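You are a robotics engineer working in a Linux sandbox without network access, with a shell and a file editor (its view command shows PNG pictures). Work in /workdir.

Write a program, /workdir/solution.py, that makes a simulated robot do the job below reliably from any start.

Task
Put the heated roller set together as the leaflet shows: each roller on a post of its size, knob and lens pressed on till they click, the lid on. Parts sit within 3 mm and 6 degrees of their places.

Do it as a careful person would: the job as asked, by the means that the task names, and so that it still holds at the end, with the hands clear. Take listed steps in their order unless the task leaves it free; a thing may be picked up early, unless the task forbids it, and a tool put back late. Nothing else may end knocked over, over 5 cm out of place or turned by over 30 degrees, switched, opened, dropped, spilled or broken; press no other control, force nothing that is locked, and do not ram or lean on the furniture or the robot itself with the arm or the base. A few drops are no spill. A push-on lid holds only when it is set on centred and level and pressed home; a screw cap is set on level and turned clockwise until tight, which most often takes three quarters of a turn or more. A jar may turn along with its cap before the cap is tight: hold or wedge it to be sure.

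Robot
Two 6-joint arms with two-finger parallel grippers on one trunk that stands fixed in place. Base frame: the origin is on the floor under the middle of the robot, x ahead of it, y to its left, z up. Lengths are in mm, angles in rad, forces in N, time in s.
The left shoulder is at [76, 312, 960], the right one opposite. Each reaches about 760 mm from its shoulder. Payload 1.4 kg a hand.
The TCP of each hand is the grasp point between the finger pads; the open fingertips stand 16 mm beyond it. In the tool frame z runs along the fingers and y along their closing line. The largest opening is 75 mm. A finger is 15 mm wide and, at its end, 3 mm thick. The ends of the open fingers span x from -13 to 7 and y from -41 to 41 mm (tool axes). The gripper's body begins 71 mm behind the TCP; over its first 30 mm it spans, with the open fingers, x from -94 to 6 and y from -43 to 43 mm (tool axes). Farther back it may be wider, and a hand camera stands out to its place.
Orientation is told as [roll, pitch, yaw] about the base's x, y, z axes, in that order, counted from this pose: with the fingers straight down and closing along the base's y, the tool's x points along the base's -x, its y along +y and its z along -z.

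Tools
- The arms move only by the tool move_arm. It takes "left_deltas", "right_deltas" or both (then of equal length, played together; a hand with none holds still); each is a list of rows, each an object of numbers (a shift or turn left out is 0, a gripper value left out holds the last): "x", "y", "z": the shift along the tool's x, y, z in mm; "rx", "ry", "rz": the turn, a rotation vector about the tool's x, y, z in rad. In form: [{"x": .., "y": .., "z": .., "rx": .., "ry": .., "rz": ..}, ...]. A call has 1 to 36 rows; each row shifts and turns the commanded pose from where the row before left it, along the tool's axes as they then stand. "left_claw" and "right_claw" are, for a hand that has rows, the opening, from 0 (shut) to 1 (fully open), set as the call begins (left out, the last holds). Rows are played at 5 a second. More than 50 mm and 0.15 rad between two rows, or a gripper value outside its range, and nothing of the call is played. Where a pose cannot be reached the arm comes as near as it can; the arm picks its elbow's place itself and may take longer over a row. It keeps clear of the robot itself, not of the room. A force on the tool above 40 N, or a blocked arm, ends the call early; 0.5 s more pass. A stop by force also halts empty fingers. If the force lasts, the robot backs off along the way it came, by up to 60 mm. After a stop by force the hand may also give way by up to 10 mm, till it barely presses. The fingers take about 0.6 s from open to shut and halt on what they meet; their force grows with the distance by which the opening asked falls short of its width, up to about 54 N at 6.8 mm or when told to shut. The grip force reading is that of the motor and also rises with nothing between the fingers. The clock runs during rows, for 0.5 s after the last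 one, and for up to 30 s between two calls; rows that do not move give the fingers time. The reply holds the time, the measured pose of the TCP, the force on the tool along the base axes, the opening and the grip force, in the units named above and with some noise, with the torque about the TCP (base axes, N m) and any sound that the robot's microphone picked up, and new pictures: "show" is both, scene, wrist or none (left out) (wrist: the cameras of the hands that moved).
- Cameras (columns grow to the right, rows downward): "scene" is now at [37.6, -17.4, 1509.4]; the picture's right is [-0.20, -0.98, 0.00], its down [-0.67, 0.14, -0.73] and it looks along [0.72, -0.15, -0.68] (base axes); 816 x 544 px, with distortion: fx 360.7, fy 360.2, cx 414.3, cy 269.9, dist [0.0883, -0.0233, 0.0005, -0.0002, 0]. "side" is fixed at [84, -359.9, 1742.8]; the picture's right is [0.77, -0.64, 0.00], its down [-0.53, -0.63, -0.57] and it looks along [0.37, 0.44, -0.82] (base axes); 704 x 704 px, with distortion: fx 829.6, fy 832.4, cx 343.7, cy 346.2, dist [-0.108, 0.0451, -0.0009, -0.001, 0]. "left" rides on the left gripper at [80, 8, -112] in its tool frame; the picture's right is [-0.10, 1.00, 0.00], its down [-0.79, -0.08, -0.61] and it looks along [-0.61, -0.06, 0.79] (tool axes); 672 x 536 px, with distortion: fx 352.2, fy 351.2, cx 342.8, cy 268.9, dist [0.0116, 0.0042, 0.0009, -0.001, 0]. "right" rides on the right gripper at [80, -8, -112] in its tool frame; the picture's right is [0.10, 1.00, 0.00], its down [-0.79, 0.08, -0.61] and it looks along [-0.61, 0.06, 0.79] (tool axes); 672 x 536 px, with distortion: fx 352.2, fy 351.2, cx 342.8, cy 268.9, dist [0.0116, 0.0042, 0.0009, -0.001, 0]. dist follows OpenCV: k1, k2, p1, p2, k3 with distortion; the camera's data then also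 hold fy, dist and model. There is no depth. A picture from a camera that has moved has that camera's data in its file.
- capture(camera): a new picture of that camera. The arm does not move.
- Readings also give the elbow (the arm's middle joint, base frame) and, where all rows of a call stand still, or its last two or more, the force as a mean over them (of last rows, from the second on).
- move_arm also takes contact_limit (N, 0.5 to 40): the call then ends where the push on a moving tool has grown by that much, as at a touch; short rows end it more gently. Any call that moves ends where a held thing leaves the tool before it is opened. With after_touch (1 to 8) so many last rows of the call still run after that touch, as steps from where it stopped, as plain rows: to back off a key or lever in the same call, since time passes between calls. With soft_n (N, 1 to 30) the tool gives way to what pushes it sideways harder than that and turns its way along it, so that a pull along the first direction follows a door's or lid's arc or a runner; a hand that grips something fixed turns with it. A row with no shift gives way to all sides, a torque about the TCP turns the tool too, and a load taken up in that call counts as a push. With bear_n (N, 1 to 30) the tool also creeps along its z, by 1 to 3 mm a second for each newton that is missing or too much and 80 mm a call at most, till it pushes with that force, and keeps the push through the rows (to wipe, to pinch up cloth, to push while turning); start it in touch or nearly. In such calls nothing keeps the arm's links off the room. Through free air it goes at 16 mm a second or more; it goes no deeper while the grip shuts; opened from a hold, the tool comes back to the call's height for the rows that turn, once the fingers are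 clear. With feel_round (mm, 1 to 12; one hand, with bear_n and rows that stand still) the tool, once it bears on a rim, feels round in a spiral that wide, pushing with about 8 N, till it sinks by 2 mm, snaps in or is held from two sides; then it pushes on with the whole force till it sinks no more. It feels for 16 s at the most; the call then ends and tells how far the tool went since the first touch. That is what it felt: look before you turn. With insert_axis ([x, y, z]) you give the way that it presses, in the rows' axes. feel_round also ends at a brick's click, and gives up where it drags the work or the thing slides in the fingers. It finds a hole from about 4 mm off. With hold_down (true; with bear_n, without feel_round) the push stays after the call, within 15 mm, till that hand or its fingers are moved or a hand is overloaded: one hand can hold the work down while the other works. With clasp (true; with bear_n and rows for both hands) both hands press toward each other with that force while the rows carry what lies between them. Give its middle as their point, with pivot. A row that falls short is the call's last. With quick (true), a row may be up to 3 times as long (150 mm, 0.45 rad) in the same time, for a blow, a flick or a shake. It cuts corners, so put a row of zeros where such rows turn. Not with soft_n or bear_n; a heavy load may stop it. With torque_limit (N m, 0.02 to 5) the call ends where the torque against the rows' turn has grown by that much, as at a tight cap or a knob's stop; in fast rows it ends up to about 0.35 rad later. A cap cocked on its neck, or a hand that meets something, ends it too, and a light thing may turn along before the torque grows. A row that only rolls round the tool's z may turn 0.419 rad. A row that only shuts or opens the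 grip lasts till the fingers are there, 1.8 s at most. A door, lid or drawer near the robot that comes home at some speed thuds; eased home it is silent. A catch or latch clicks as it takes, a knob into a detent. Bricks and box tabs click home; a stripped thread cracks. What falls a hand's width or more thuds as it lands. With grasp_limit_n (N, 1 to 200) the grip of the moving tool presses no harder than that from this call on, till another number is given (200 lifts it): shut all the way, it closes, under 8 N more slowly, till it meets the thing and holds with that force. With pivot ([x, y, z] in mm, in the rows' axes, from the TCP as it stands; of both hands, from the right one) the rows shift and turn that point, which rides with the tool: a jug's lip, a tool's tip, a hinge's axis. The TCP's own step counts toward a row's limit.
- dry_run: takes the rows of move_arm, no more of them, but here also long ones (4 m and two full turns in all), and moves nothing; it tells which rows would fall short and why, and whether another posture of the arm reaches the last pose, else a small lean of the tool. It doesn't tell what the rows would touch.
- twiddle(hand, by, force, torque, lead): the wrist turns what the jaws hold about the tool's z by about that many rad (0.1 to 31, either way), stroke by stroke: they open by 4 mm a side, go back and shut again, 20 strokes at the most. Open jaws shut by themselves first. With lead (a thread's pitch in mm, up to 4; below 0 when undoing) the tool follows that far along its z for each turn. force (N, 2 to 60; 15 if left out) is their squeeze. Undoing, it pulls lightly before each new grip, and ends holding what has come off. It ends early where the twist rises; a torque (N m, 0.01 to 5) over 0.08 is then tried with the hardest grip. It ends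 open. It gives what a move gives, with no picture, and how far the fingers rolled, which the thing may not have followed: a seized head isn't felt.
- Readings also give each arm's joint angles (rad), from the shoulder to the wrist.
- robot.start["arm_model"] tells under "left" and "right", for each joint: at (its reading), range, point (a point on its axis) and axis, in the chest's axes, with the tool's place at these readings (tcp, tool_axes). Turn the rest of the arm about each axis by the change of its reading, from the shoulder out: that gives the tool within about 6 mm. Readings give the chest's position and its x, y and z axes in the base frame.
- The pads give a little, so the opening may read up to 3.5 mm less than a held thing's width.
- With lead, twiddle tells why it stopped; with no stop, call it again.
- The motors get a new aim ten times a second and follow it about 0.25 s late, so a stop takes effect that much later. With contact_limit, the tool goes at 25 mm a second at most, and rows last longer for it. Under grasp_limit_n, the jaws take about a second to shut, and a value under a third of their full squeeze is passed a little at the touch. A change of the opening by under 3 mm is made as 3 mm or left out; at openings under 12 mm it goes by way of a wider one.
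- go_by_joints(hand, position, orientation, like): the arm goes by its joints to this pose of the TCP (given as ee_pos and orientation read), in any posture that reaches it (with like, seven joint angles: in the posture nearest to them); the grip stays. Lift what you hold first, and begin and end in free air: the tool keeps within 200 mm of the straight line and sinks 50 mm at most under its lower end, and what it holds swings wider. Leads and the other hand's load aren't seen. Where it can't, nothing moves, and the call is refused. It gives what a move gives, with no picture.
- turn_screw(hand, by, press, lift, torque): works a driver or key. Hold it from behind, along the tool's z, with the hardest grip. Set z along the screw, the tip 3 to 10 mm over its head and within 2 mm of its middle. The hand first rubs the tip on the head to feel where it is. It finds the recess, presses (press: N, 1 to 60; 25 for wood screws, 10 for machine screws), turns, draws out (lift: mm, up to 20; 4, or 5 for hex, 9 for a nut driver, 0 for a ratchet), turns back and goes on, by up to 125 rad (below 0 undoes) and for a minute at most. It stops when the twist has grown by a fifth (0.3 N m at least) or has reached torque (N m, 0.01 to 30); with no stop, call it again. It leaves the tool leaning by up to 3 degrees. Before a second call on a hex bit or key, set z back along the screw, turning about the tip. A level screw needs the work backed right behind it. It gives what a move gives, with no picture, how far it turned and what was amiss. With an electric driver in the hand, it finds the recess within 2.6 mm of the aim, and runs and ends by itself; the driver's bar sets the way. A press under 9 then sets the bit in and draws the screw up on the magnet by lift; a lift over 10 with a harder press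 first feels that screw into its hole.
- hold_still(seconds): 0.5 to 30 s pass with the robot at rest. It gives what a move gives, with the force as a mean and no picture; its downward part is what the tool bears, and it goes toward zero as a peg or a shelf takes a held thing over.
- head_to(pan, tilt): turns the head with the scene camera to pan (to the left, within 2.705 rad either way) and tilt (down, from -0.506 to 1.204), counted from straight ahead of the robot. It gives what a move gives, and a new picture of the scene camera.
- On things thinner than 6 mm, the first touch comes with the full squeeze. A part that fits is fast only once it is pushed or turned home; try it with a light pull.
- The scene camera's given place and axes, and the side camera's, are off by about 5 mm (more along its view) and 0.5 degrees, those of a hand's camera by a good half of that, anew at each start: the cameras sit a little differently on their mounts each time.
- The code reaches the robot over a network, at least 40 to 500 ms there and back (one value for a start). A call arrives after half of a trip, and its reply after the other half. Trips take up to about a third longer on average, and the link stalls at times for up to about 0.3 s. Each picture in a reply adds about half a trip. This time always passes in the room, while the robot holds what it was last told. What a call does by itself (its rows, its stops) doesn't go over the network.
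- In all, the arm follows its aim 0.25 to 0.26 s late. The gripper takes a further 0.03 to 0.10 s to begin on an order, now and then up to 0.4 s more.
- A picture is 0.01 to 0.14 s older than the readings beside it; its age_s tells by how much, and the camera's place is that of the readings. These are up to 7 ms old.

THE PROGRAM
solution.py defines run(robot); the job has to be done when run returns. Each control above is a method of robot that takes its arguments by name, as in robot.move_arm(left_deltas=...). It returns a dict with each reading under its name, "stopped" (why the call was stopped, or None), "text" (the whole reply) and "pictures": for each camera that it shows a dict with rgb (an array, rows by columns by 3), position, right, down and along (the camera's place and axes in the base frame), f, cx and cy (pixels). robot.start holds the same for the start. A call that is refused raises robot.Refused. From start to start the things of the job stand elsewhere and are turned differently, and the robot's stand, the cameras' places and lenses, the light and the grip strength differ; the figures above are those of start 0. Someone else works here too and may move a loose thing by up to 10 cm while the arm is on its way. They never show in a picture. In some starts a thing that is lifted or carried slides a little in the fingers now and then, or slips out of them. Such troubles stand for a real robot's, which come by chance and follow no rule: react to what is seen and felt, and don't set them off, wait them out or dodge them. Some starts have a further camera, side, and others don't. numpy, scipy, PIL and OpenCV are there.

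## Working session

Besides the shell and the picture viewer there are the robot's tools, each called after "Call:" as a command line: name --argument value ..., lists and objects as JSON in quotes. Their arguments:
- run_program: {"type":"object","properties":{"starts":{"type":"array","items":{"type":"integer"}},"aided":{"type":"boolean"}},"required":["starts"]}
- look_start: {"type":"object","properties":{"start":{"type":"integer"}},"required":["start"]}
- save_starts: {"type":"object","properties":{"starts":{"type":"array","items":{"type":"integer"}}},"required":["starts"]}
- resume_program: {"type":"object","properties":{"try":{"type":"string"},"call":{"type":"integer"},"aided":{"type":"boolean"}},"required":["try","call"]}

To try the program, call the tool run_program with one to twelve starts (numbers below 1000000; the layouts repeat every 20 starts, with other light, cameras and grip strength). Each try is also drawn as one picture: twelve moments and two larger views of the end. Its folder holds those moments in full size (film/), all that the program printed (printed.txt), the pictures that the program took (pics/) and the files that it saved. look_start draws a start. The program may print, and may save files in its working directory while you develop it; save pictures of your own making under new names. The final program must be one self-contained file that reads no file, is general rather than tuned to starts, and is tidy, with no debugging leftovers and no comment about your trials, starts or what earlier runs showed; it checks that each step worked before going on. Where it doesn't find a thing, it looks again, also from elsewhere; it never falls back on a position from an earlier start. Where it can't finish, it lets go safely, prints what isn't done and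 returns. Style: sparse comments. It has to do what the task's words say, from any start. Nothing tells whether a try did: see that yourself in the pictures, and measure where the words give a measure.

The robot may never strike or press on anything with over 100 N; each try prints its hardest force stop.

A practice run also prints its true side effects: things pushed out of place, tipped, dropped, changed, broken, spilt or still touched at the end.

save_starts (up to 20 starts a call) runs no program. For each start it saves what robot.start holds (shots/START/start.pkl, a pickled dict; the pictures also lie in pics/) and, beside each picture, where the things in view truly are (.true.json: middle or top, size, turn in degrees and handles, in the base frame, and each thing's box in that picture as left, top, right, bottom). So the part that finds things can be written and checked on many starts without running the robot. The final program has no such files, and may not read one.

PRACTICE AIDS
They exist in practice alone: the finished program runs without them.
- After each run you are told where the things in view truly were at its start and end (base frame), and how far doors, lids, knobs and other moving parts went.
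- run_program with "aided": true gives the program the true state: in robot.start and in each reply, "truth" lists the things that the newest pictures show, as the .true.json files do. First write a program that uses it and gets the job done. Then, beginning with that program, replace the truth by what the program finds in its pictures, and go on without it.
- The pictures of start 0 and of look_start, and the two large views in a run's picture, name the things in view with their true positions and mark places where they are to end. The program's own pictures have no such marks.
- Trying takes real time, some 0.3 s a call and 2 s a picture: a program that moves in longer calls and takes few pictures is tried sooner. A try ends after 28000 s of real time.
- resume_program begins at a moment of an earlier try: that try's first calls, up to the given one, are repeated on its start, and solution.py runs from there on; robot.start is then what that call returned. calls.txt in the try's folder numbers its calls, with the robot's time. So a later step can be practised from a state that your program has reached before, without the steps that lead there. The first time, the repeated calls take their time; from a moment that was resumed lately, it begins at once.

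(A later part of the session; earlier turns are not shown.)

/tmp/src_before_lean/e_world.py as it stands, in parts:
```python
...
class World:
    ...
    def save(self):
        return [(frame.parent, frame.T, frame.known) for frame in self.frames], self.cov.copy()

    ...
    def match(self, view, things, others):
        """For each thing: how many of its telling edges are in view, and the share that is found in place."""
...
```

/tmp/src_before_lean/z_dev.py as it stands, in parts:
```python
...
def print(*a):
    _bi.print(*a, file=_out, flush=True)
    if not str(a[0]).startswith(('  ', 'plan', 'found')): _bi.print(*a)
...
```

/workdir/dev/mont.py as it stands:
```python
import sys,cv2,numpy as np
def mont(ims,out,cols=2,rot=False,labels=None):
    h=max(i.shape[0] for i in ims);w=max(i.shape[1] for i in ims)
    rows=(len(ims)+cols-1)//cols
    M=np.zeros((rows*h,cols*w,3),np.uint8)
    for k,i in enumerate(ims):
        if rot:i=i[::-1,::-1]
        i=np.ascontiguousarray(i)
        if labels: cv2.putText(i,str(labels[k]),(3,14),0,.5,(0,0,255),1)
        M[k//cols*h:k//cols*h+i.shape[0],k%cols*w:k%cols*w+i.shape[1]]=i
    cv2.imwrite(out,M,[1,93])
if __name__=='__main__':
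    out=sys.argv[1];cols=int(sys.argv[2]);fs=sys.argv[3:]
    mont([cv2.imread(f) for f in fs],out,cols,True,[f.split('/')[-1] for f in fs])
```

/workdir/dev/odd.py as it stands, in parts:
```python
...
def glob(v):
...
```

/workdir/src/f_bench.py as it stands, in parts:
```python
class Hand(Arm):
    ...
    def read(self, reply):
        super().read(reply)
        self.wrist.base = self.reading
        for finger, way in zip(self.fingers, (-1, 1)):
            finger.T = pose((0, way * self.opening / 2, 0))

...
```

View /workdir/runs/044_start317/film.png

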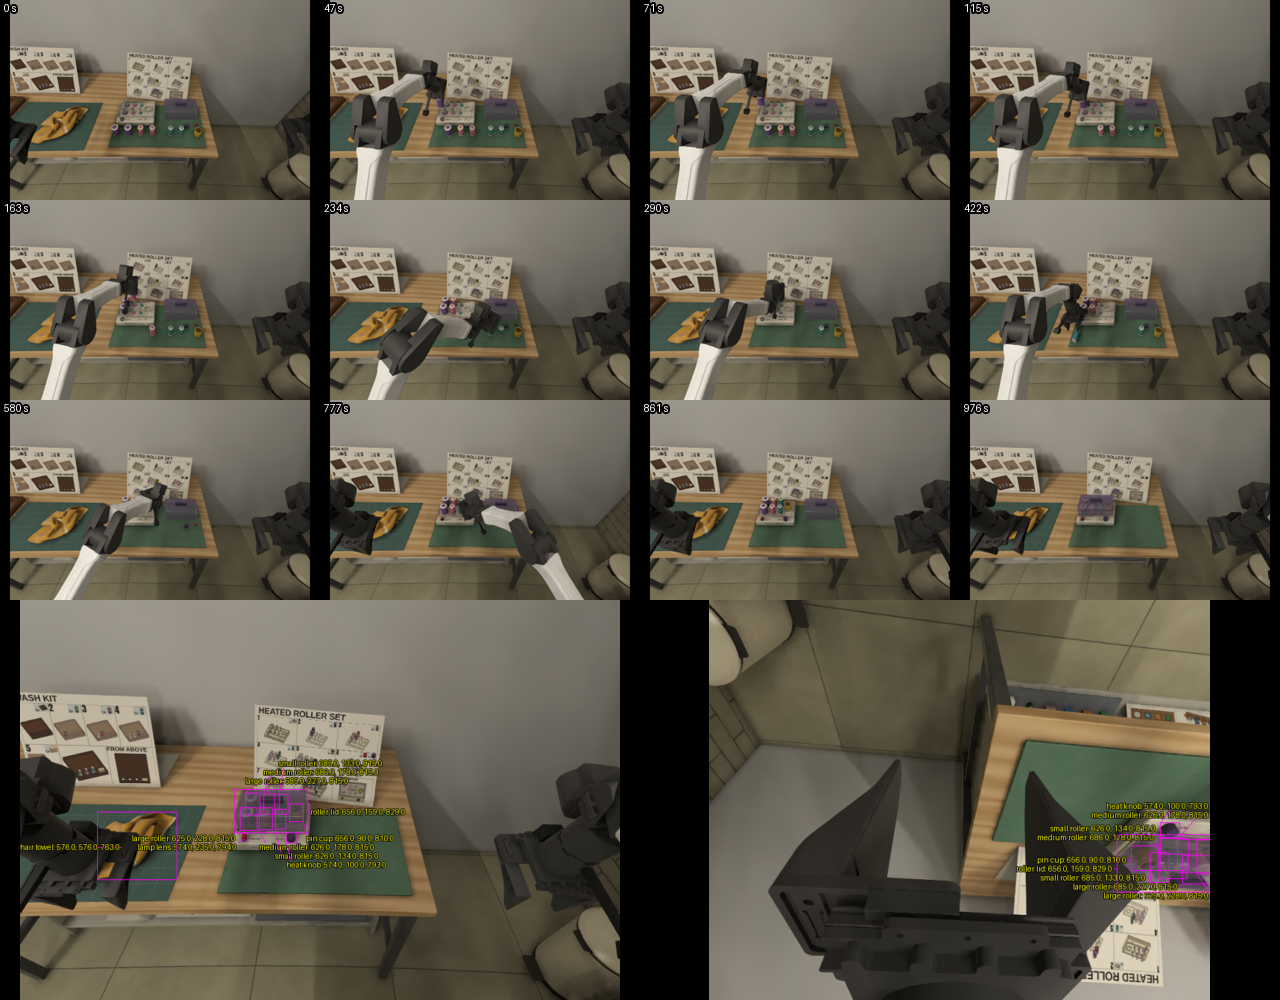

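```bash
cd /workdir; ls v | head -40; ls runs/044_start317/pics/*.png | wc -l; ls runs/044_start317/pics/*.png | xargs -n1 basename | tr '\n' ' ' | sed 's/.png//g'; echo; cat dev/crop.py | head -20; grep -n -A14 "def knob_shape" src/c_shapes.py
```

```text
a.jpg
a.png
b.jpg
ba00.jpg
ba01.jpg
ba02.jpg
ba03.jpg
ba04.jpg
ba05.jpg
ba06.jpg
ba07.jpg
ba08.jpg
ba09.jpg
ba10.jpg
ba11.jpg
ba12.jpg
ba13.jpg
ba14.jpg
ba15.jpg
ba16.jpg
ba17.jpg
ba18.jpg
ba19.jpg
ba20.jpg
ba21.jpg
ba22.jpg
ba23.jpg
ba24.jpg
ba25.jpg
ba26.jpg
ba27.jpg
ba28.jpg
ba29.jpg
ba30.jpg
ba31.jpg
ba32.jpg
ba33.jpg
ba34.jpg
ba35.jpg
ba36.jpg
123
000_left 000_right 000_scene 000_side 004_left 006_left 010_right 014_left 017_left 021_left 024_left 026_left 030_left 036_left 044_left 049_left 059_left 062_left 064_left 068_left 071_left 076_left 086_left 088_left 091_left 095_left 097_left 101_left 110_left 113_left 115_left 118_left 121_left 124_left 134_left 136_left 139_left 142_left 144_left 148_left 154_left 164_left 167_left 176_left 180_left 189_left 195_left 205_left 214_left 220_left 223_left 225_left 227_left 229_left 232_left 234_left 238_left 241_left 248_left 250_left 252_left 256_left 259_left 262_left 271_left 273_left 275_left 278_left 281_left 285_left 294_left 296_left 298_left 301_left 303_left 308_left 311_left 318_left 322_right 324_right 327_right 329_right 335_right 339_left 341_left 344_left 346_left 349_left 355_left 359_left 365_left 372_left 374_left 377_left 385_left 388_right 390_right 393_right 396_right 399_right 401_right 408_right 411_left 416_left 418_left 424_left 426_left 433_left 437_right 439_right 442_right 444_right 450_right 453_left 456_left 458_left 462_left 465_right 468_right 472_right 476_right 481_right 485_right 
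"""crop.py RUN part n n ...: raw crops round a part at logged looks, with the model's edges"""
exec(open('/workdir/dev/ly.py').read().split("if __name__")[0])
name,k=sys.argv[1],int(sys.argv[2]);L=load(f'/workdir/runs/{name}/calls.pkl',False);S=states(name);B=Job(Fake(L[0][2]));ims=[]
for n in map(int,sys.argv[3:]):
    v,rgb=at(name,n,L,S,B);p=B.parts[k];im=draw(B,v,rgb,4)
    c=(v.project(place(p.pose,UP*6))*4).astype(int);r=190
    im=np.pad(im,((r,r),(r,r),(0,0)));ims.append(im[c[1]:c[1]+2*r,c[0]:c[0]+2*r].copy())
    print(n,place(inv(B.seat(p)),p.at),p.pose[:2,2]*57)
mont(ims,'/workdir/v/a.jpg',5,True,sys.argv[3:])
110:def knob_shape():
111-    return [lathe([(12.7, 0), (12.7, 16.1), (10.9, 17.9)], 'violet'), drum(4.4, -.1, 0, 'dark')]
112-
113-
114-def lens_shape():
115-    return [lathe([(6.7, 0), (6.7, 13.2), (5.9, 15.9), (4, 18), (1.5, 19.1)], 'red')]
116-
117-
118-def lid_shape():
119-    return [block((-56.6, 56.6), (-99.7, 99.7), (0, 71.8), 'tint', 3.5, True),
120-            block((-7.9, 7.9), (-34.6, 34.6), (71.8, 89.5), 'dark', 2.5)]
121-
122-
123-def finger_shape(side):
124-    """In tool axes, from the inner face."""
```

```bash
cd /workdir; P=runs/044_start317/pics; python3 dev/mont.py v/a.png 4 $P/142_left.png $P/144_left.png $P/148_left.png $P/154_left.png $P/164_left.png $P/176_left.png $P/189_left.png $P/205_left.png $P/214_left.png $P/220_left.png $P/223_left.png $P/225_left.png; python3 -c "
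from PIL import Image
im=Image.open('/workdir/v/a.png'); print(im.size); im=im.convert('RGB'); im.thumbnail((1800,1800)); im.save('/workdir/v/a.jpg',quality=88)"
```

```text
(2688, 1608)
```

View /workdir/v/a.jpg

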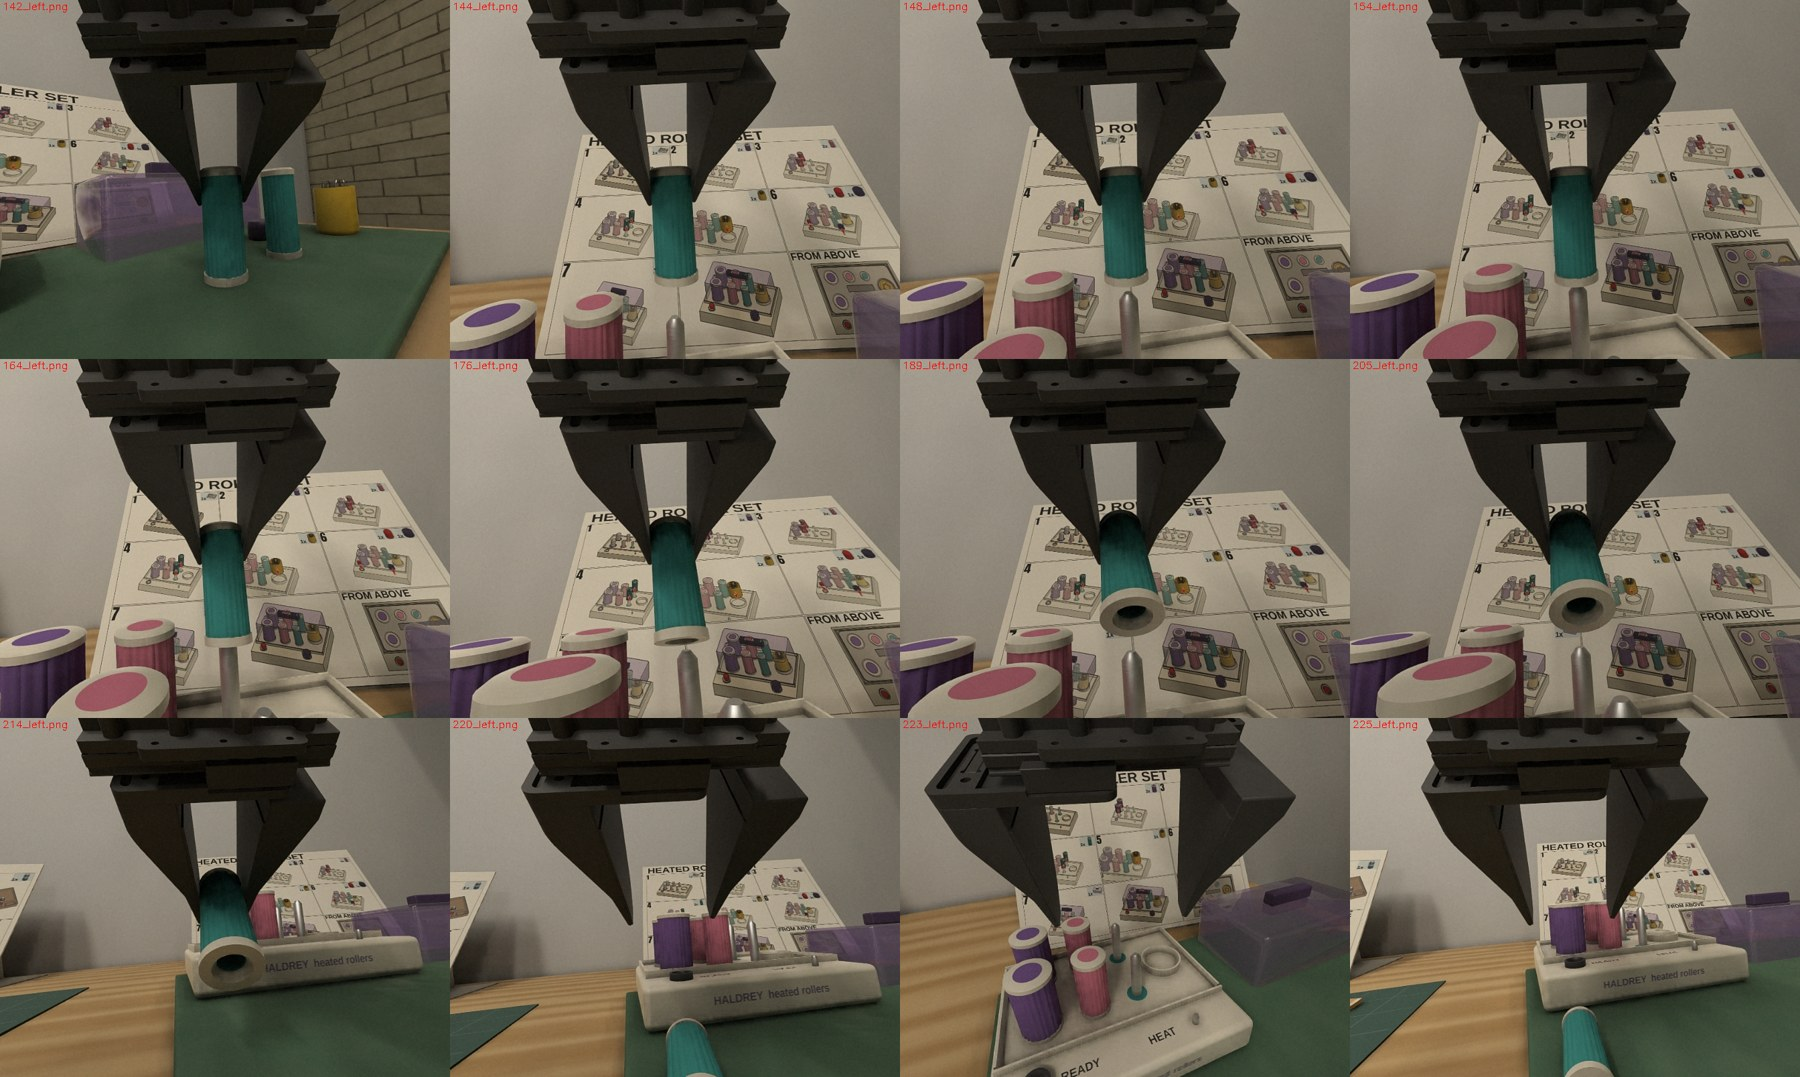

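```bash
cd /workdir; cat dev/mk.sh; cat src/z_dev.py | head -60; dev/mk.sh
```

```text
#!/bin/sh
cd /workdir; cat src/[a-y]_*.py $1 src/z_dev.py > solution.py; python3 -m py_compile solution.py




import pickle as _pk, time as _tm, traceback as _tb, builtins as _bi
_out = open('log.txt', 'w')
def print(*a):
    _bi.print(*a, file=_out, flush=True)
    if not str(a[0]).startswith(('  ', 'plan', 'found')): _bi.print(*a)
class _Log:
    def __init__(s, robot):
        s._r = robot; s.start = robot.start; s.Refused = robot.Refused; s.calls = []; s.truth = {}
        s._f = open('calls.pkl', 'wb'); s._put(('start', {}, robot.start))
    def _put(s, x):
        r = dict(x[2]); pics = {}
        for k, p in r.get('pictures', {}).items():
            pics[k] = dict(p, rgb=cv2.imencode('.png', p['rgb'])[1])
        r['pictures'] = pics; _pk.dump((x[0], x[1], r), s._f); s._f.flush()
    def __getattr__(s, n):
        def f(**k):
            r = getattr(s._r, n)(**k); s.calls.append(n); s._put((n, k, r)); s.last = r
            if r.get('stopped'): print('   #%d STOPPED' % len(s.calls), r['stopped'][:150])
            if r.get('heard'): print('   #%d heard' % len(s.calls), r['heard'])
            return r
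        return f
_run = run
def run(robot):
    np.set_printoptions(precision=1, suppress=True, linewidth=200)
    t = _tm.time(); r = _Log(robot)
    try: _run(r)
    except Exception: print(_tb.format_exc())
    print('calls', len(r.calls), 'clock', r.last['clock'], 'real', round(_tm.time() - t), 'cpu', round(_tm.process_time()))


def dev_look(B,H,v,reply):
    n=len(B.robot.calls);rgb=reply['pictures'][H.side if H else 'scene']['rgb']
    im=np.ascontiguousarray(rgb[:,:,::-1]);im=cv2.resize(im,None,fx=1.5,fy=1.5,interpolation=cv2.INTER_CUBIC)
    sk=B.unseen(v);e=Edges(v,[t for t in B.world.things() if t not in sk],sk)
    if len(e.points):
        o,s=v.seek(e,np.full(len(e.points),2.5))
        for u,oo,ss in zip(e.pixels,o,s):cv2.circle(im,tuple(((u+.5)*1.5-.5).round().astype(int).tolist()),1,(0,255,0) if ss>.1 and abs(oo)<1.2 else (0,0,255),-1)
    cv2.imwrite('o%03d.jpg'%n,im)
    F=B.world.frames
    with open('states.pkl','ab') as f:_pk.dump((n,H.side if H else 'scene',[(fr.name,fr.known,fr.pose,F.index(fr.parent) if fr.parent else -1,fr.T,fr.base) for fr in F],B.world.cov.astype('f4'),[h.load and F.index(h.load) for h in B.hands]),f)
    tr='';T=reply.get('truth') or []
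    he=[t for t in T if 'heater' in t['name']]
    if he:B.robot.truth['h']=he[0]
    he=B.robot.truth.get('h')
    for h in B.hands:
        c=[t for t in T if h.load and h.load.name.split()[-1]==t['name'].split()[-1]]
        if c and he:
            p=place(inv(B.heater.pose)@h.load.pose,UP*h.load.height/2);p=place(upright(vec(*he['centre'][:2],748),half_turn((he['yaw']+90)*DEG)),p)
            t=min(c,key=lambda t:norm(p-t['centre']));tr=f" | err {p-t['centre']} tilt {t['tilt']}/{np.arccos(min(1,h.load.pose[2,2]))/DEG:.1f}"
    print('    look #%d'%n,H.side[0] if H else 's',numbers(inv(H.reading)@H.tool.pose)*np.r_[1,1,1,57,57,57],H.tool.T[:3,3],' '.join(f'{t.name[:3]}:{c}/{s:.1f}' for t,(c,s) in B.world.seen.items() if t.name)+tr)
```

Call:
run_program --starts '[317,315,308,306]' --aided true

```text
start 317: the program ran to its end; ended at 931 s after 404 calls; force stops 0; side effects: none; picture: runs/045_start317/film.png
truly, at the start (base frame, mm): large roller middle [503.0, 257.0, 779.0], turned 180.0 degrees; large roller middle [503.0, 187.0, 779.0], turned 180.0 degrees; medium roller middle [503.0, 119.0, 779.0], turned 180.0 degrees; medium roller middle [503.0, 55.0, 779.0], turned 180.0 degrees; small roller middle [503.0, -45.0, 779.0], turned 180.0 degrees; small roller middle [503.0, -103.0, 779.0], turned 180.0 degrees; pin cup middle [503.0, -197.0, 774.0], turned 180.0 degrees; roller lid middle [661.0, -110.0, 793.0], turned -90.0 degrees; heat knob middle [553.0, -140.0, 757.0], turned 180.0 degrees; lamp lens middle [563.0, -200.0, 758.0], turned 180.0 degrees; hair towel middle [576.0, 576.0, 763.0], its own corners [[556.0, 567.0, 745.0], [682.0, 479.0, 748.0], [667.0, 660.0, 745.0], [465.0, 712.0, 745.0]], 33% lying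 open
truly, at the end (base frame, mm): large roller middle [685.0, 227.0, 815.0], turned 179.0 degrees; large roller middle [625.0, 227.0, 815.0], turned 37.0 degrees; medium roller middle [685.0, 178.0, 815.0], turned -159.0 degrees; medium roller middle [626.0, 178.0, 815.0], turned -153.0 degrees; small roller middle [685.0, 134.0, 815.0], turned -148.0 degrees; small roller middle [625.0, 134.0, 815.0], turned -145.0 degrees; pin cup middle [656.0, 90.0, 810.0], turned -107.0 degrees; roller lid middle [656.0, 160.0, 829.0], turned -90.0 degrees; heat knob middle [574.0, 100.0, 793.0], turned -161.0 degrees; lamp lens middle [574.0, 235.0, 794.0], turned -130.0 degrees; hair towel middle [576.0, 576.0, 763.0], its own corners [[556.0, 567.0, 745.0], [682.0, 479.0, 748.0], [667.0, 660.0, 745.0], [465.0, 712.0, 745.0]], 33% lying open
Trying again: the large roller has slipped out.
The roller set is put together.
calls 404 clock 931.0 real 1155 cpu 147

start 315: the program ran to its end; ended at 771 s after 335 calls; force stops 0; side effects: none; picture: runs/045_start315/film.png
truly, at the start (base frame, mm): large roller middle [503.0, 257.0, 779.0], turned 180.0 degrees; large roller middle [503.0, 187.0, 779.0], turned 180.0 degrees; medium roller middle [503.0, 119.0, 779.0], turned 180.0 degrees; medium roller middle [503.0, 55.0, 779.0], turned 180.0 degrees; small roller middle [503.0, -45.0, 779.0], turned 180.0 degrees; small roller middle [503.0, -103.0, 779.0], turned 180.0 degrees; pin cup middle [503.0, -197.0, 774.0], turned 180.0 degrees; roller lid middle [661.0, -110.0, 793.0], turned -90.0 degrees; heat knob middle [553.0, -140.0, 757.0], turned 180.0 degrees; lamp lens middle [563.0, -200.0, 758.0], turned 180.0 degrees; hair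 towel middle [576.0, 576.0, 763.0], its own corners [[556.0, 567.0, 745.0], [682.0, 479.0, 748.0], [667.0, 660.0, 745.0], [465.0, 712.0, 745.0]], 33% lying open
truly, at the end (base frame, mm): large roller middle [685.0, 228.0, 815.0], turned 180.0 degrees; large roller middle [625.0, 228.0, 815.0], turned -173.0 degrees; medium roller middle [685.0, 178.0, 815.0], turned -159.0 degrees; medium roller middle [625.0, 178.0, 815.0], turned -154.0 degrees; small roller middle [684.0, 134.0, 815.0], turned -147.0 degrees; small roller middle [625.0, 134.0, 815.0], turned -145.0 degrees; pin cup middle [655.0, 90.0, 810.0], turned -109.0 degrees; roller lid middle [655.0, 160.0, 829.0], turned -90.0 degrees; heat knob middle [574.0, 100.0, 793.0], turned -160.0 degrees; lamp lens middle [574.0, 235.0, 794.0], turned -133.0 degrees; hair towel middle [576.0, 576.0, 763.0], its own corners [[556.0, 567.0, 745.0], [682.0, 479.0, 748.0], [667.0, 660.0, 745.0], [465.0, 712.0, 745.0]], 33% lying open
Trying again: the large roller is not where it was.
The roller set is put together.
calls 335 clock 770.6 real 973 cpu 107

start 308: the program ran to its end; ended at 666 s after 340 calls; force stops 0; side effects: none; picture: runs/045_start308/film.png
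truly, at the start (base frame, mm): large roller middle [503.0, 257.0, 779.0], turned 180.0 degrees; large roller middle [503.0, 187.0, 779.0], turned 180.0 degrees; medium roller middle [503.0, 119.0, 779.0], turned 180.0 degrees; medium roller middle [503.0, 55.0, 779.0], turned 180.0 degrees; small roller middle [503.0, -45.0, 779.0], turned 180.0 degrees; small roller middle [503.0, -103.0, 779.0], turned 180.0 degrees; pin cup middle [503.0, -197.0, 774.0], turned 180.0 degrees; roller lid middle [661.0, -110.0, 793.0], turned -90.0 degrees; heat knob middle [553.0, -140.0, 757.0], turned 180.0 degrees; lamp lens middle [563.0, -200.0, 758.0], turned 180.0 degrees; hair towel middle [576.0, 576.0, 763.0], its own corners [[556.0, 567.0, 745.0], [682.0, 479.0, 748.0], [667.0, 660.0, 745.0], [465.0, 712.0, 745.0]], 33% lying open
truly, at the end (base frame, mm): large roller middle [685.0, 228.0, 815.0], turned 178.0 degrees; large roller middle [624.0, 228.0, 815.0], turned -174.0 degrees; medium roller middle [685.0, 177.0, 815.0], turned -159.0 degrees; medium roller middle [625.0, 178.0, 815.0], turned -153.0 degrees; small roller middle [684.0, 134.0, 815.0], turned -148.0 degrees; small roller middle [625.0, 134.0, 815.0], turned -144.0 degrees; pin cup middle [655.0, 90.0, 810.0], turned -160.0 degrees; roller lid middle [654.0, 160.0, 829.0], turned -90.0 degrees; heat knob middle [573.0, 100.0, 793.0], turned -161.0 degrees; lamp lens middle [573.0, 235.0, 794.0], turned -129.0 degrees; hair towel middle [576.0, 576.0, 763.0], its own corners [[556.0, 567.0, 745.0], [682.0, 479.0, 748.0], [667.0, 660.0, 745.0], [465.0, 712.0, 745.0]], 33% lying open
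The roller set is put together.
calls 340 clock 666.5 real 879 cpu 105

start 306: the program ran to its end; ended at 743 s after 377 calls; force stops 0; side effects: none; picture: runs/045_start306/film.png
truly, at the start (base frame, mm): large roller middle [503.0, 257.0, 779.0], turned 180.0 degrees; large roller middle [503.0, 187.0, 779.0], turned 180.0 degrees; medium roller middle [503.0, 119.0, 779.0], turned 180.0 degrees; medium roller middle [503.0, 55.0, 779.0], turned 180.0 degrees; small roller middle [503.0, -45.0, 779.0], turned 180.0 degrees; small roller middle [503.0, -103.0, 779.0], turned 180.0 degrees; pin cup middle [503.0, -197.0, 774.0], turned 180.0 degrees; roller lid middle [661.0, -110.0, 793.0], turned -90.0 degrees; heat knob middle [553.0, -140.0, 757.0], turned 180.0 degrees; lamp lens middle [563.0, -200.0, 758.0], turned 180.0 degrees; hair towel middle [576.0, 576.0, 763.0], its own corners [[556.0, 567.0, 745.0], [682.0, 479.0, 748.0], [667.0, 660.0, 745.0], [465.0, 712.0, 745.0]], 33% lying open
truly, at the end (base frame, mm): large roller middle [684.0, 228.0, 815.0], turned -179.0 degrees; large roller middle [625.0, 228.0, 815.0], turned -173.0 degrees; medium roller middle [685.0, 178.0, 815.0], turned -159.0 degrees; medium roller middle [625.0, 178.0, 815.0], turned -153.0 degrees; small roller middle [685.0, 134.0, 815.0], turned -147.0 degrees; small roller middle [625.0, 134.0, 815.0], turned -144.0 degrees; pin cup middle [654.0, 90.0, 810.0], turned -160.0 degrees; roller lid middle [654.0, 160.0, 829.0], turned -90.0 degrees; heat knob middle [574.0, 100.0, 793.0], turned -160.0 degrees; lamp lens middle [574.0, 235.0, 794.0], turned -131.0 degrees; hair towel middle [576.0, 576.0, 763.0], its own corners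 [[556.0, 567.0, 745.0], [682.0, 479.0, 748.0], [667.0, 660.0, 745.0], [465.0, 712.0, 745.0]], 33% lying open
Trying again: the large roller is not where it was.
The roller set is put together.
calls 377 clock 742.8 real 1000 cpu 114
```

```bash
cd /workdir; cp dev/final_v3.py solution.py; grep -n "plan small" runs/045_start317/log.txt; awk '/plan small/{f=1} /plan pin/{f=0} f' runs/045_start317/log.txt | cut -c1-210 | head -70
```

```text
103:plan small roller left 4.0 [ 56.  -39.3  -6.3] False
155:plan small roller left 3.2 [ 40.  -43.6  -7.9] False
plan small roller left 4.0 [ 56.  -39.3  -6.3] False
    look #124 l [-15.8  -0.2  -0.3   0.4  -4.    1.7] [ 2.2  1.2 -1. ] sma:64/1.0 sma:53/0.9 pin:56/1.0 kno:12/1.0 lid:219/0.9
    look #126 l [-16.    0.2  -0.    0.4  -4.    1.8] [ 2.   1.9 -0.9] sma:67/1.0 sma:86/0.9 pin:58/1.0 kno:24/0.8 lid:200/0.9
    align [ 1.9 -0.2  1.2] None
    grasp miss [ 0.4 -0.3  0.7]
    opening 23.3
    look #129 l [-16.3   0.9  -0.2   0.5  -3.9   1.8] [ 1.7  2.6 -1.4] sma:87/1.0 sma:94/0.9 pin:58/1.0 kno:23/0.7 lid:156/0.8
    look #131 l [-15.4  -5.4  -3.    1.   -4.2   0.8] [ 1.3 -1.  -1.6] lar:47/0.8 med:57/1.0 sma:95/1.0 lid:28/0.6 | err [-1.1  1.  -0. ] tilt 1/1.3
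    look #134 l [-15.9  -6.3  -3.1   1.2  -4.2   0.8] [ 1.  -2.3 -1.6] lar:11/0.0 med:38/1.0 med:31/0.9 sma:95/1.0 lid:34/0.7 | err [-1.5  0.5 -0.4] tilt 0/0.1
    align [-0.5 -2.5 -1.3] None
    look #137 l [-15.   -5.9  -2.4   1.   -4.1   0.8] [ 2.  -1.9 -1.1] lar:10/0.2 med:49/1.0 med:31/0.9 sma:95/1.0 lid:33/0.8 | err [-1.3  0.3 -0.3] tilt 1/0.6
    align [-0.3  0.7 -3.2] None
    dipped [ 0.1 -0.3 -5.1]
    threaded [-0.6 -0.4 41.8]
    down [11.3 -2.3 29.7] [-2.8  0.7] [-5.1  1.   6.8]
     took slide_load 225 270
    look #145 l [-14.6  -4.2  -2.8   0.9  -4.2   0.9] [ 2.4 -0.2 -1.4] lar:11/0.0 med:58/0.9 med:33/0.9 sma:99/1.0 lid:35/0.8 | err [-0.8  0.3  0.1] tilt 13/11.1
    align [-12.7   3.6  -2.2] None
    look #148 l [-14.4  -4.   -4.3   0.8  -4.2   0.7] [ 2.4 -0.  -2.7] lar:12/0.2 med:23/1.0 med:69/1.0 sma:99/1.0 lid:28/0.8 | err [-0.6  0.  -0.5] tilt 13/11.6
    align [-1.7  0.4 -1.7] None
    dipped [-0.  -0.3 -6.3]
    threaded [-4.4  0.7 28.9]
    down [-5.9  1.5  2.2] [ 1.1 -0.6] [-1.2  0.5  2.4]
    look #157 l [-17.2  -6.2  -1.7   0.8  -4.    0.7] [ 0.8 -1.5 -2.1] lar:5/0.4 med:20/0.9 sma:102/1.0 lid:13/0.5 | err [-1.5  1.   0.2] tilt 1/0.1
    align [ 3.  -1.9  2.3] None
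    look #160 l [-17.4  -6.   -1.6   0.9  -4.2   0.8] [ 0.6 -1.4 -1.9] lar:4/0.8 med:4/0.0 med:22/1.0 sma:101/1.0 lid:17/0.8 | err [-1.2  1.1 -0.1] tilt 2/1.0
    align [ 0.8  0.5 -1. ] None
    dipped [ 1.3 -0.9 -6.2]
    threaded [ 5.5 -0.7 46.8]
    look #166 l [-17.2  -4.8  -0.6   0.9  -4.2   0.8] [ 0.9 -0.2 -1.1] lar:3/0.0 med:4/0.0 med:20/1.0 sma:101/0.9 lid:17/0.8 | err [-0.2 -0.1 -0.7] tilt 6/1.9
    align [0.2 1.  0.4] None
    dipped [  1.4  -0.7 -10.3]
    threaded [ 2.3 -1.2 40.6]
    down [ 0.7  0.8 13.6] [-0.4 -0.2] [-5.3  1.3  5.3]
    look #174 l [-17.6  -5.9  -1.1   0.9  -4.2   0.8] [ 0.5 -1.2 -1.8] lar:2/0.0 med:5/0.0 med:19/0.9 sma:101/1.0 lid:12/1.0 | err [-0.7  1.2 -0. ] tilt 3/1.0
    align [-2.2  0.5  1.1] None
    look #176 l [-17.4  -6.1  -1.3   0.8  -4.2   0.8] [ 0.8 -1.4 -2.1] lar:2/0.0 med:3/0.0 med:19/0.9 sma:101/1.0 lid:10/0.6 | err [-0.6  0.9 -0.6] tilt 3/1.1
    align [-1.1  0.1  2.5] None
    dipped [-0.2 -0.4 -9.7]
    threaded [ 1.7 -0.7 44.3]
    look #182 l [-16.9  -3.7  -0.7   0.8  -4.1   0.9] [ 1.4  0.9 -1.8] med:20/0.3 med:22/0.9 sma:100/1.0 lid:12/0.6 | err [-0.3  0.3  0.1] tilt 5/2.8
    align [-1.8  3.4 -3.7] None
    look #185 l [-17.1  -3.3  -1.1   0.6  -4.1   1.1] [ 1.1  1.3 -2.2] med:16/0.2 med:21/1.0 sma:101/0.9 lid:16/0.7 | err [-0.6  0.1  0.3] tilt 5/3.2
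    align [-2.3  1.1 -1.6] None
    look #187 l [-16.7  -3.9  -0.5   0.6  -4.    0.9] [ 1.6  0.7 -1.7] med:8/0.0 med:19/0.9 sma:101/0.9 lid:13/0.5 | err [-0.3  0.4 -0. ] tilt 4/2.6
    align [ 0.3 -1.   1.1] None
    dipped [ 0.8  0.5 -8.9]
    threaded [ 2.  -0.3 38.9]
    down [-1.3  0.7 -1.9] [ 0.2 -0. ] [-0.5  0.2  3.6]
    look #195 l [-17.1  -5.1   0.2   0.7  -4.    0.9] [ 1.1 -0.5 -1.7] med:66/0.7 med:32/0.9 sma:62/0.9 lid:4/0.8
    seated? [0.6 0.3 0.2] [-0.8  0. ] 37.3 (np.int64(62), np.float64(0.9354838709677419))
    seated? [0.6 0.3 0.2] [-0.8  0. ] 37.3 (np.int64(62), np.float64(0.9354838709677419))
plan small roller left 3.2 [ 40.  -43.6  -7.9] False
    look #197 l [-14.4  -0.9   0.1   0.2  -4.1   1.7] [2.7 1.  0.9] sma:95/0.9 pin:64/1.0 len:16/1.0 kno:17/1.0 lid:231/0.9
    look #199 l [-13.9   0.3   0.3   0.2  -4.1   1.8] [3.3 2.5 0.9] sma:105/1.0 pin:67/1.0 len:13/1.0 kno:16/0.9 lid:197/0.9
    align [3.2 0.4 2.7] None
    grasp miss [ 1.9  0.4 -1.5]
    opening 22.8
    look #202 l [-14.8   0.5   0.7   0.4  -4.    1.7] [2.7 2.8 1.3] sma:69/1.0 pin:73/1.0 len:7/1.0 kno:11/1.0 lid:151/1.0
    look #204 l [-13.5  -5.8  -3.4   1.   -4.3   0.9] [ 1.9 -1.1 -1.2] hea:13/0.9 lar:53/0.7 lar:62/0.7 med:77/0.9 med:54/0.9 sma:69/0.8 sma:37/0.9 lid:105/0.8 | err [-1.1  0.4 -0.2] tilt 1/1.0
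    look #208 l [-14.4  -6.8  -3.    1.1  -4.2   0.9] [ 1.5 -2.4 -0.7] hea:25/0.9 lar:52/0.7 lar:78/0.7 med:96/0.9 med:53/1.0 sma:69/0.7 sma:33/0.9 lid:100/0.8 | err [-1.2  0.8 -0.3] tilt 0/0.1
    align [ 0.8 -1.2 -4.2] None
    dipped [ -1.3   0.3 -14.8]
    threaded [-1.4 -0.3 32.4]
    down [-2.9 -0.7 -1.5] [-0.   0.3] [ 1.9 -0.6  6.8]
    look #216 l [-14.7  -5.4  -2.9   1.1  -4.1   0.9] [ 1.5 -0.9 -1. ] lar:23/0.4 lar:92/0.7 med:114/0.9 med:45/1.0 sma:104/0.9 sma:51/1.0 lid:100/0.9
    seated? [-0.5  0.6  0.4] [0.1 0.1] 33.8 (np.int64(104), np.float64(0.8942307692307693))
    seated? [-0.5  0.6  0.4] [0.1 0.1] 33.8 (np.int64(104), np.float64(0.8942307692307693))
```

```bash
cd /workdir; cat src/e_world.py; sed -n 85,112p src/c_shapes.py; grep -n "SIZES\|POST" src/c_shapes.py src/a_base.py | head
```

```text
class Frame:
    """A pose T on a parent frame, or on a base that the robot reports; with solids it is a thing."""

    def __init__(self, world, parent=None, T=np.eye(4), doubt=0., solids=(), name=''):
        self.parent, self.T, self.solids, self.name = parent, T, solids, name
        self.base = np.eye(4)
        self.known = True
        self.casts = []
        self.slot = slice(len(world.cov), len(world.cov) + 6)
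        world.frames.append(self)
        world.cov = np.pad(world.cov, (0, 6))
        world.loosen(self, doubt)

    @property
    def pose(self):
        return (self.parent.pose if self.parent else self.base) @ self.T

    @property
    def at(self):
        return self.pose[:3, 3]


def spread(shift, angle):
    """Standard deviations for a frame; each may be one number or three, and angles are in degrees."""
    return np.r_[np.ones(3) * shift, np.ones(3) * angle * DEG]


class World:
    """Keeps all frames in one Kalman filter and fits them to the outlines in pictures."""

    def __init__(self):
        self.frames, self.cov = [], np.zeros((0, 0))
        self.seen = {}

    def things(self):
        return [frame for frame in self.frames if frame.solids and frame.known]

    def loosen(self, frame, doubt):
        self.cov[frame.slot, frame.slot] += np.eye(6) * np.square(doubt)

    def drag(self, frame, shift):
        """Takes in that a frame has made some share of this shift."""
        own = np.r_[shift @ frame.pose[:3, :3], 0, 0, 0]
        frame.T = frame.T @ pose(own[:3] / 2)
        self.cov[frame.slot, frame.slot] += np.outer(own, own) / 4

    def put(self, frame, parent, T, doubt):
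        frame.parent, frame.T, frame.known = parent, T, True
        self.cov[frame.slot] = self.cov[:, frame.slot] = 0
        self.loosen(frame, doubt)

    def relative(self, frame, other):
        """How the filter's state moves a frame against another, in the first one's axes."""
        A = np.zeros((6, len(self.cov)))
        back = inv(frame.pose)
        for link, sign in ((frame, 1), (other, -1)):
            while link:
                A[:, link.slot] += sign * adjoint(back @ link.pose)
                link = link.parent
        return A

    def doubt(self, frame, other):
        A = self.relative(frame, other)
        return np.sqrt(np.maximum(np.diag(A @ self.cov @ A.T), 0))

    def attach(self, frame, parent):
        F = np.eye(len(self.cov))
        F[frame.slot] = self.relative(frame, parent)
        self.cov = F @ self.cov @ F.T
        frame.parent, frame.T = parent, inv(parent.pose if parent else np.eye(4)) @ frame.pose

    def tell(self, frame, parent, T, doubt):
        """Takes in that a frame lies about at T on another."""
        error = inv(parent.pose @ T) @ frame.pose
        A = self.relative(frame, parent)
        gain = self.cov @ A.T @ np.linalg.inv(A @ self.cov @ A.T + np.diag(np.square(doubt)))
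        self.step([each.T for each in self.frames], -gain @ numbers(error))
        self.cov = self.cov - gain @ A @ self.cov

    def follow(self, frame, source, A):
        """Moves a frame by A times the six numbers of another."""
        change = A @ numbers(source.T)
        frame.T = frame.T @ pose(change[:3], turn(change[3:]))
        self.cov[frame.slot] += A @ self.cov[source.slot]
        self.cov[:, frame.slot] += self.cov[:, source.slot] @ A.T

    def step(self, poses, change):
        for frame, T in zip(self.frames, poses):
            frame.T = T @ pose(change[frame.slot][:3], turn(change[frame.slot][3:]))

    def save(self):
        return [(frame.parent, frame.T, frame.known) for frame in self.frames], self.cov.copy()

    def restore(self, saved):
        for frame, state in zip(self.frames, saved[0]):
            frame.parent, frame.T, frame.known = state
        self.cov = saved[1].copy()

    def gradients(self, view, edges, things):
        """How far each edge moves across itself, in pixels, when its thing moves in its own axes."""
        camera = view.camera.pose
        local = place(inv(camera), edges.points)
        across = edges.normals * view.focal / local[:, 2:]
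        pull = np.c_[across, -(across * local[:, :2]).sum(1) / local[:, 2]] @ camera[:3, :3].T
        T = np.array([thing.pose for thing in things])[edges.owner]
        return np.hstack([np.einsum('ni,nij->nj', v, T[:, :3, :3])
                          for v in (pull, np.cross(edges.points - T[:, :3, 3], pull))])

    def fit(self, view, skip=()):
        """Draws the frames towards the picture, first by colour from afar and then by all edges."""
        things = [thing for thing in self.things() if thing not in skip]
        poses, change = [frame.T for frame in self.frames], np.zeros(len(self.cov))
        floor = np.diag(spread(.25, .2) ** 2)
        cov = self.cov
        for limit in (22, 13, 8, 5, 3, 2):
            edges = Edges(view, things, skip, 7 if limit > 3 else 4)
            if not len(edges.points):
                break
            links = [self.relative(thing, view.camera) for thing in things]
            J = self.gradients(view, edges, things)
            prior = np.array([A @ self.cov @ A.T for A in links])[edges.owner]
            reach = np.minimum(2 + 3.5 * np.sqrt(np.einsum('ni,nij,nj->n', J, prior, J)), limit)
            if limit > 5 and reach.max() < limit * .7:
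                continue
            offset, score = view.seek(edges, reach)
            score *= (score > .1) * (~np.isin(edges.colours, FAINT) | (reach < 5.5))
            A = np.vstack([links[k] for k in np.unique(edges.owner)])
            first = change
            for _ in range(4):
                H, pull = np.zeros((len(A), len(A))), np.zeros(len(A))
                for n, k in enumerate(np.unique(edges.owner)):
                    these, rows = edges.owner == k, slice(6 * n, 6 * n + 6)
                    miss = offset[these] - J[these] @ (links[k] @ (change - first))
                    weight = score[these] / (1 + (4 * miss / reach[these]) ** 2) / (reach[these] / 3) ** 2
                    own = J[these].T @ (J[these] * weight[:, None])
                    cap = np.linalg.inv(np.eye(6) + own @ floor)
                    H[rows, rows], pull[rows] = cap @ own, cap @ (J[these].T @ (weight * miss))
                gain = self.cov @ A.T @ np.linalg.inv(np.eye(len(A)) + H @ A @ self.cov @ A.T)
                change = gain @ (pull + H @ A @ change)
            self.step(poses, change)
            cov = self.cov - gain @ H @ A @ self.cov
        self.cov = (cov + cov.T) / 2
        self.seen = self.match(view, things, skip)

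    def match(self, view, things, others):
        """For each thing: how many of its telling edges are in view, and the share that is found in place."""
        edges = Edges(view, things, others).telling()
        if not len(edges.points):
            return {}
        offset, score = view.seek(edges, np.full(len(edges.points), 2.5))
        found = (score > .1) & (abs(offset) < np.maximum(1.2, .5 * edges.scale))
        return {things[k]: ((edges.owner == k).sum(), found[edges.owner == k].mean()) for k in np.unique(edges.owner)}

    def tally(self, things):
        """How many edges of these things the last picture should show, and the share of them that it did."""
        count, share = np.reshape([self.seen.get(thing, (0, 0)) for thing in things], (-1, 2)).T
        return count.sum(), count @ share / max(count.sum(), 1)

    def missing(self):
        return [thing for thing, (count, share) in self.seen.items() if count >= 14 and share < .3]


def heater_shape():
    solids = [block((-84, 84), (-110, 110), (0, DECK), None, 5), drum(10.4, 0, 5.8, 'black', SOCKET),
              lathe([(2.9, 0), (2.9, 7.3), (1.9, 9.8)], 'any', SHAFT), drum(22.9, 0, 8.7, None, CUP_RING),
              drum(23.2, 8.9, 9, 'bright', CUP_RING), drum(20.7, 8.9, 9, 'hollow', CUP_RING)]
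    for colour, _, _, _, post, mark, y in SIZES.values():
        for x in POST_ROWS:
            solids += [drum(mark, 0, .1, colour, (x, y, DECK)),
                       lathe([(post, 0), (post, POST - 4.1), (post - 3, POST)], 'any', (x, y, DECK))]
    for way in (-1, 1):
        for xs, ys in ((way * vec(59.9, 62.2), (-105.2, 105.2)), (vec(-62.2, 62.2), way * vec(102.9, 105.2))):
            solids += [block(LID_SEAT[0] + xs, ys, DECK + vec(0, RIM - .1)),
                       block(LID_SEAT[0] + xs, ys, DECK + vec(RIM - .1, RIM), 'bright')]
    return solids


def roller_shape(size):
    colour, flange, body, mark = SIZES[size][:4]
    return [drum(body, 4.2, 57.6, colour), drum(mark, 62.7, 62.8, colour), drum(flange, 0, 4.2, 'white'),
            lathe([(flange, 57.6), (flange, 61), (flange - 1.7, 62.7)], 'white')]


def cup_shape():
    return [lathe([(17.2, 0), (19, 2.6), (19, 45)], 'yellow'), drum(12, 45, 53)]


def knob_shape():
    return [lathe([(12.7, 0), (12.7, 16.1), (10.9, 17.9)], 'violet'), drum(4.4, -.1, 0, 'dark')]

src/c_shapes.py:76:DECK, POST, RIM = 35.7, 49.8, 7.
src/c_shapes.py:77:SIZES = {  # colour; radius of flange, body, cap mark, post and ring mark; the posts' y
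src/c_shapes.py:81:POST_ROWS = (46., -14.)
src/c_shapes.py:89:    for colour, _, _, _, post, mark, y in SIZES.values():
src/c_shapes.py:90:        for x in POST_ROWS:
src/c_shapes.py:92:                       lathe([(post, 0), (post, POST - 4.1), (post - 3, POST)], 'any', (x, y, DECK))]
src/c_shapes.py:101:    colour, flange, body, mark = SIZES[size][:4]
```

```bash
cd /workdir; cat > dev/rs.py <<'E'
import re,glob,sys,collections
rows=collections.defaultdict(list)
for f in sorted(glob.glob('runs/0[34]*/log.txt')):
    t=open(f).read()
    if 'FLIP' in t or 'STAGED' in t: continue
    k=0;cur=None;seq=[]
    for l in t.split('\n'):
        m=re.match(r'plan (\w+) roller (\w+) \S+ \[\s*(\S+)',l)
        if m: cur=[m.group(1),m.group(3),[]]
        elif l.startswith('plan'): cur=None
        if cur is None: continue
        m=re.match(r'\s+(dipped|threaded|down) \[([^\]]*)\]',l)
        if m: cur[2].append((m.group(1)[:2],[float(x) for x in m.group(2).split()]))
        if 'seated?' in l and cur[2]:
            rows[k].append((f.split('/')[1],cur[1],cur[2]));k+=1;cur=None
for k in range(6):
    R=rows[k];bad=[r for r in R if sum(x[0]=='di' for x in r[2])>1]
    import numpy as np
    th=np.array([next(x[1] for x in r[2] if x[0]=='th') for r in R if any(x[0]=='th' for x in r[2])])
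    di=np.array([r[2][0][1] for r in R]);do=np.array([next(x[1] for x in r[2] if x[0]=='do') for r in R])
    print(k,len(R),len(bad),'lean',collections.Counter(r[1] for r in R).most_common(3),'dip',di.mean(0).round(1),di.std(0).round(1),'th',th.mean(0).round(1),th.std(0).round(1),'do',do.mean(0).round(1),do.std(0).round(1))
    for r in bad: print('   ',r[0],r[1],r[2][:4],len(r[2]))
E
python3 dev/rs.py | cut -c1-260; sed -n 76,81p src/c_shapes.py
```

```text
0 88 3 lean [('48.', 51), ('44.', 20), ('56.', 8)] dip [ 0.1 -0.2 -7.7] [1.7 0.6 3. ] th [-0.7  0.4 34.4] [1.1 1.3 2.8] do [-1.3  0.2 -1.2] [0.7 0.9 1.3]
    032_start44 48. [('di', [1.5, 0.2, -5.0]), ('th', [-1.7, 2.0, 32.0]), ('do', [-0.7, 0.5, 4.7]), ('di', [-1.0, -0.1, -11.0])] 6
    034_start68 60. [('di', [0.3, 1.8, -3.1]), ('th', [6.7, 5.2, 48.2]), ('di', [1.6, 2.3, -5.3]), ('th', [-0.4, 5.1, 38.8])] 5
    045_start306 56. [('di', [0.1, 0.2, -9.0]), ('th', [1.0, -2.9, 36.4]), ('do', [-0.8, -0.9, 4.2]), ('di', [-1.2, 0.4, -6.7])] 6
1 87 1 lean [('36.', 61), ('32.', 18), ('44.', 6)] dip [-0.2  0.3 -8.3] [1.5 0.5 2.9] th [-0.9 -0.3 34.1] [0.8 0.9 2.6] do [-1.4 -0.3 -0.8] [1.3 0.8 3. ]
    031_start9 60. [('di', [-1.6, -0.2, -10.5]), ('th', [2.4, 1.6, 42.6]), ('do', [9.5, 0.3, 25.8]), ('di', [0.8, 1.1, -8.0])] 6
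2 87 0 lean [('48.', 47), ('52.', 39), ('60.', 1)] dip [-0.3  0.2 -8.3] [1.4 0.7 3. ] th [-0.9 -0.1 34.6] [0.7 0.8 2.5] do [-1.4 -0.3 -1.7] [0.6 0.9 0.9]
3 86 0 lean [('36.', 57), ('40.', 26), ('44.', 2)] dip [-0.3  0.  -9.4] [1.5 0.6 3.2] th [-0.6 -0.1 34.5] [0.6 0.8 2.2] do [-1.4 -0.3 -1.4] [0.6 0.9 0.9]
4 86 6 lean [('52.', 58), ('56.', 16), ('48.', 9)] dip [-0.2  0.  -8.5] [1.4 0.8 2.7] th [-0.8 -0.1 34.6] [0.8 0.8 3.4] do [-0.8 -0.4 -0.2] [3.1 1.2 6.8]
    031_start14 60. [('di', [-0.6, -0.8, -7.8]), ('th', [0.9, 0.8, 43.1]), ('do', [13.6, -2.3, 30.7]), ('di', [1.4, 0.1, -7.8])] 6
    031_start9 60. [('di', [-1.6, 0.2, -10.9]), ('th', [1.3, -0.3, 42.4]), ('do', [14.3, -2.4, 30.5]), ('di', [-0.0, -0.2, -6.9])] 6
    036_start108 56. [('di', [-1.0, 0.4, -7.5]), ('th', [1.2, -0.3, 44.7]), ('di', [-0.9, -0.6, -10.0]), ('th', [-0.5, -0.7, 37.3])] 5
    036_start97 56. [('di', [0.4, 0.5, -6.5]), ('th', [1.8, -0.0, 43.2]), ('do', [11.7, -2.1, 30.5]), ('di', [-0.9, -0.4, -10.5])] 6
    039_start106 52. [('di', [-0.2, 0.0, -7.5]), ('th', [0.4, -0.5, 44.4]), ('di', [0.8, -0.0, -7.0]), ('th', [-1.2, -0.6, 31.9])] 5
    045_start317 56. [('di', [0.1, -0.3, -5.1]), ('th', [-0.6, -0.4, 41.8]), ('do', [11.3, -2.3, 29.7]), ('di', [-0.0, -0.3, -6.3])] 16
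5 86 0 lean [('40.', 69), ('44.', 10), ('36.', 4)] dip [-0.5 -0.  -9.2] [1.3 0.7 3. ] th [-0.5  0.2 34.7] [0.7 0.7 2.5] do [-1.2  0.1 -1.4] [0.7 0.8 1. ]
DECK, POST, RIM = 35.7, 49.8, 7.
SIZES = {  # colour; radius of flange, body, cap mark, post and ring mark; the posts' y
    'large': ('purple', 19.05, 18.15, 11.3, 11., 16.9, 68.),
    'medium': ('pink', 15.55, 14.7, 9.2, 8., 13.4, 18.),
    'small': ('teal', 12.5, 11.65, 7.3, 5.1, 10.3, -26.)}
POST_ROWS = (46., -14.)
```

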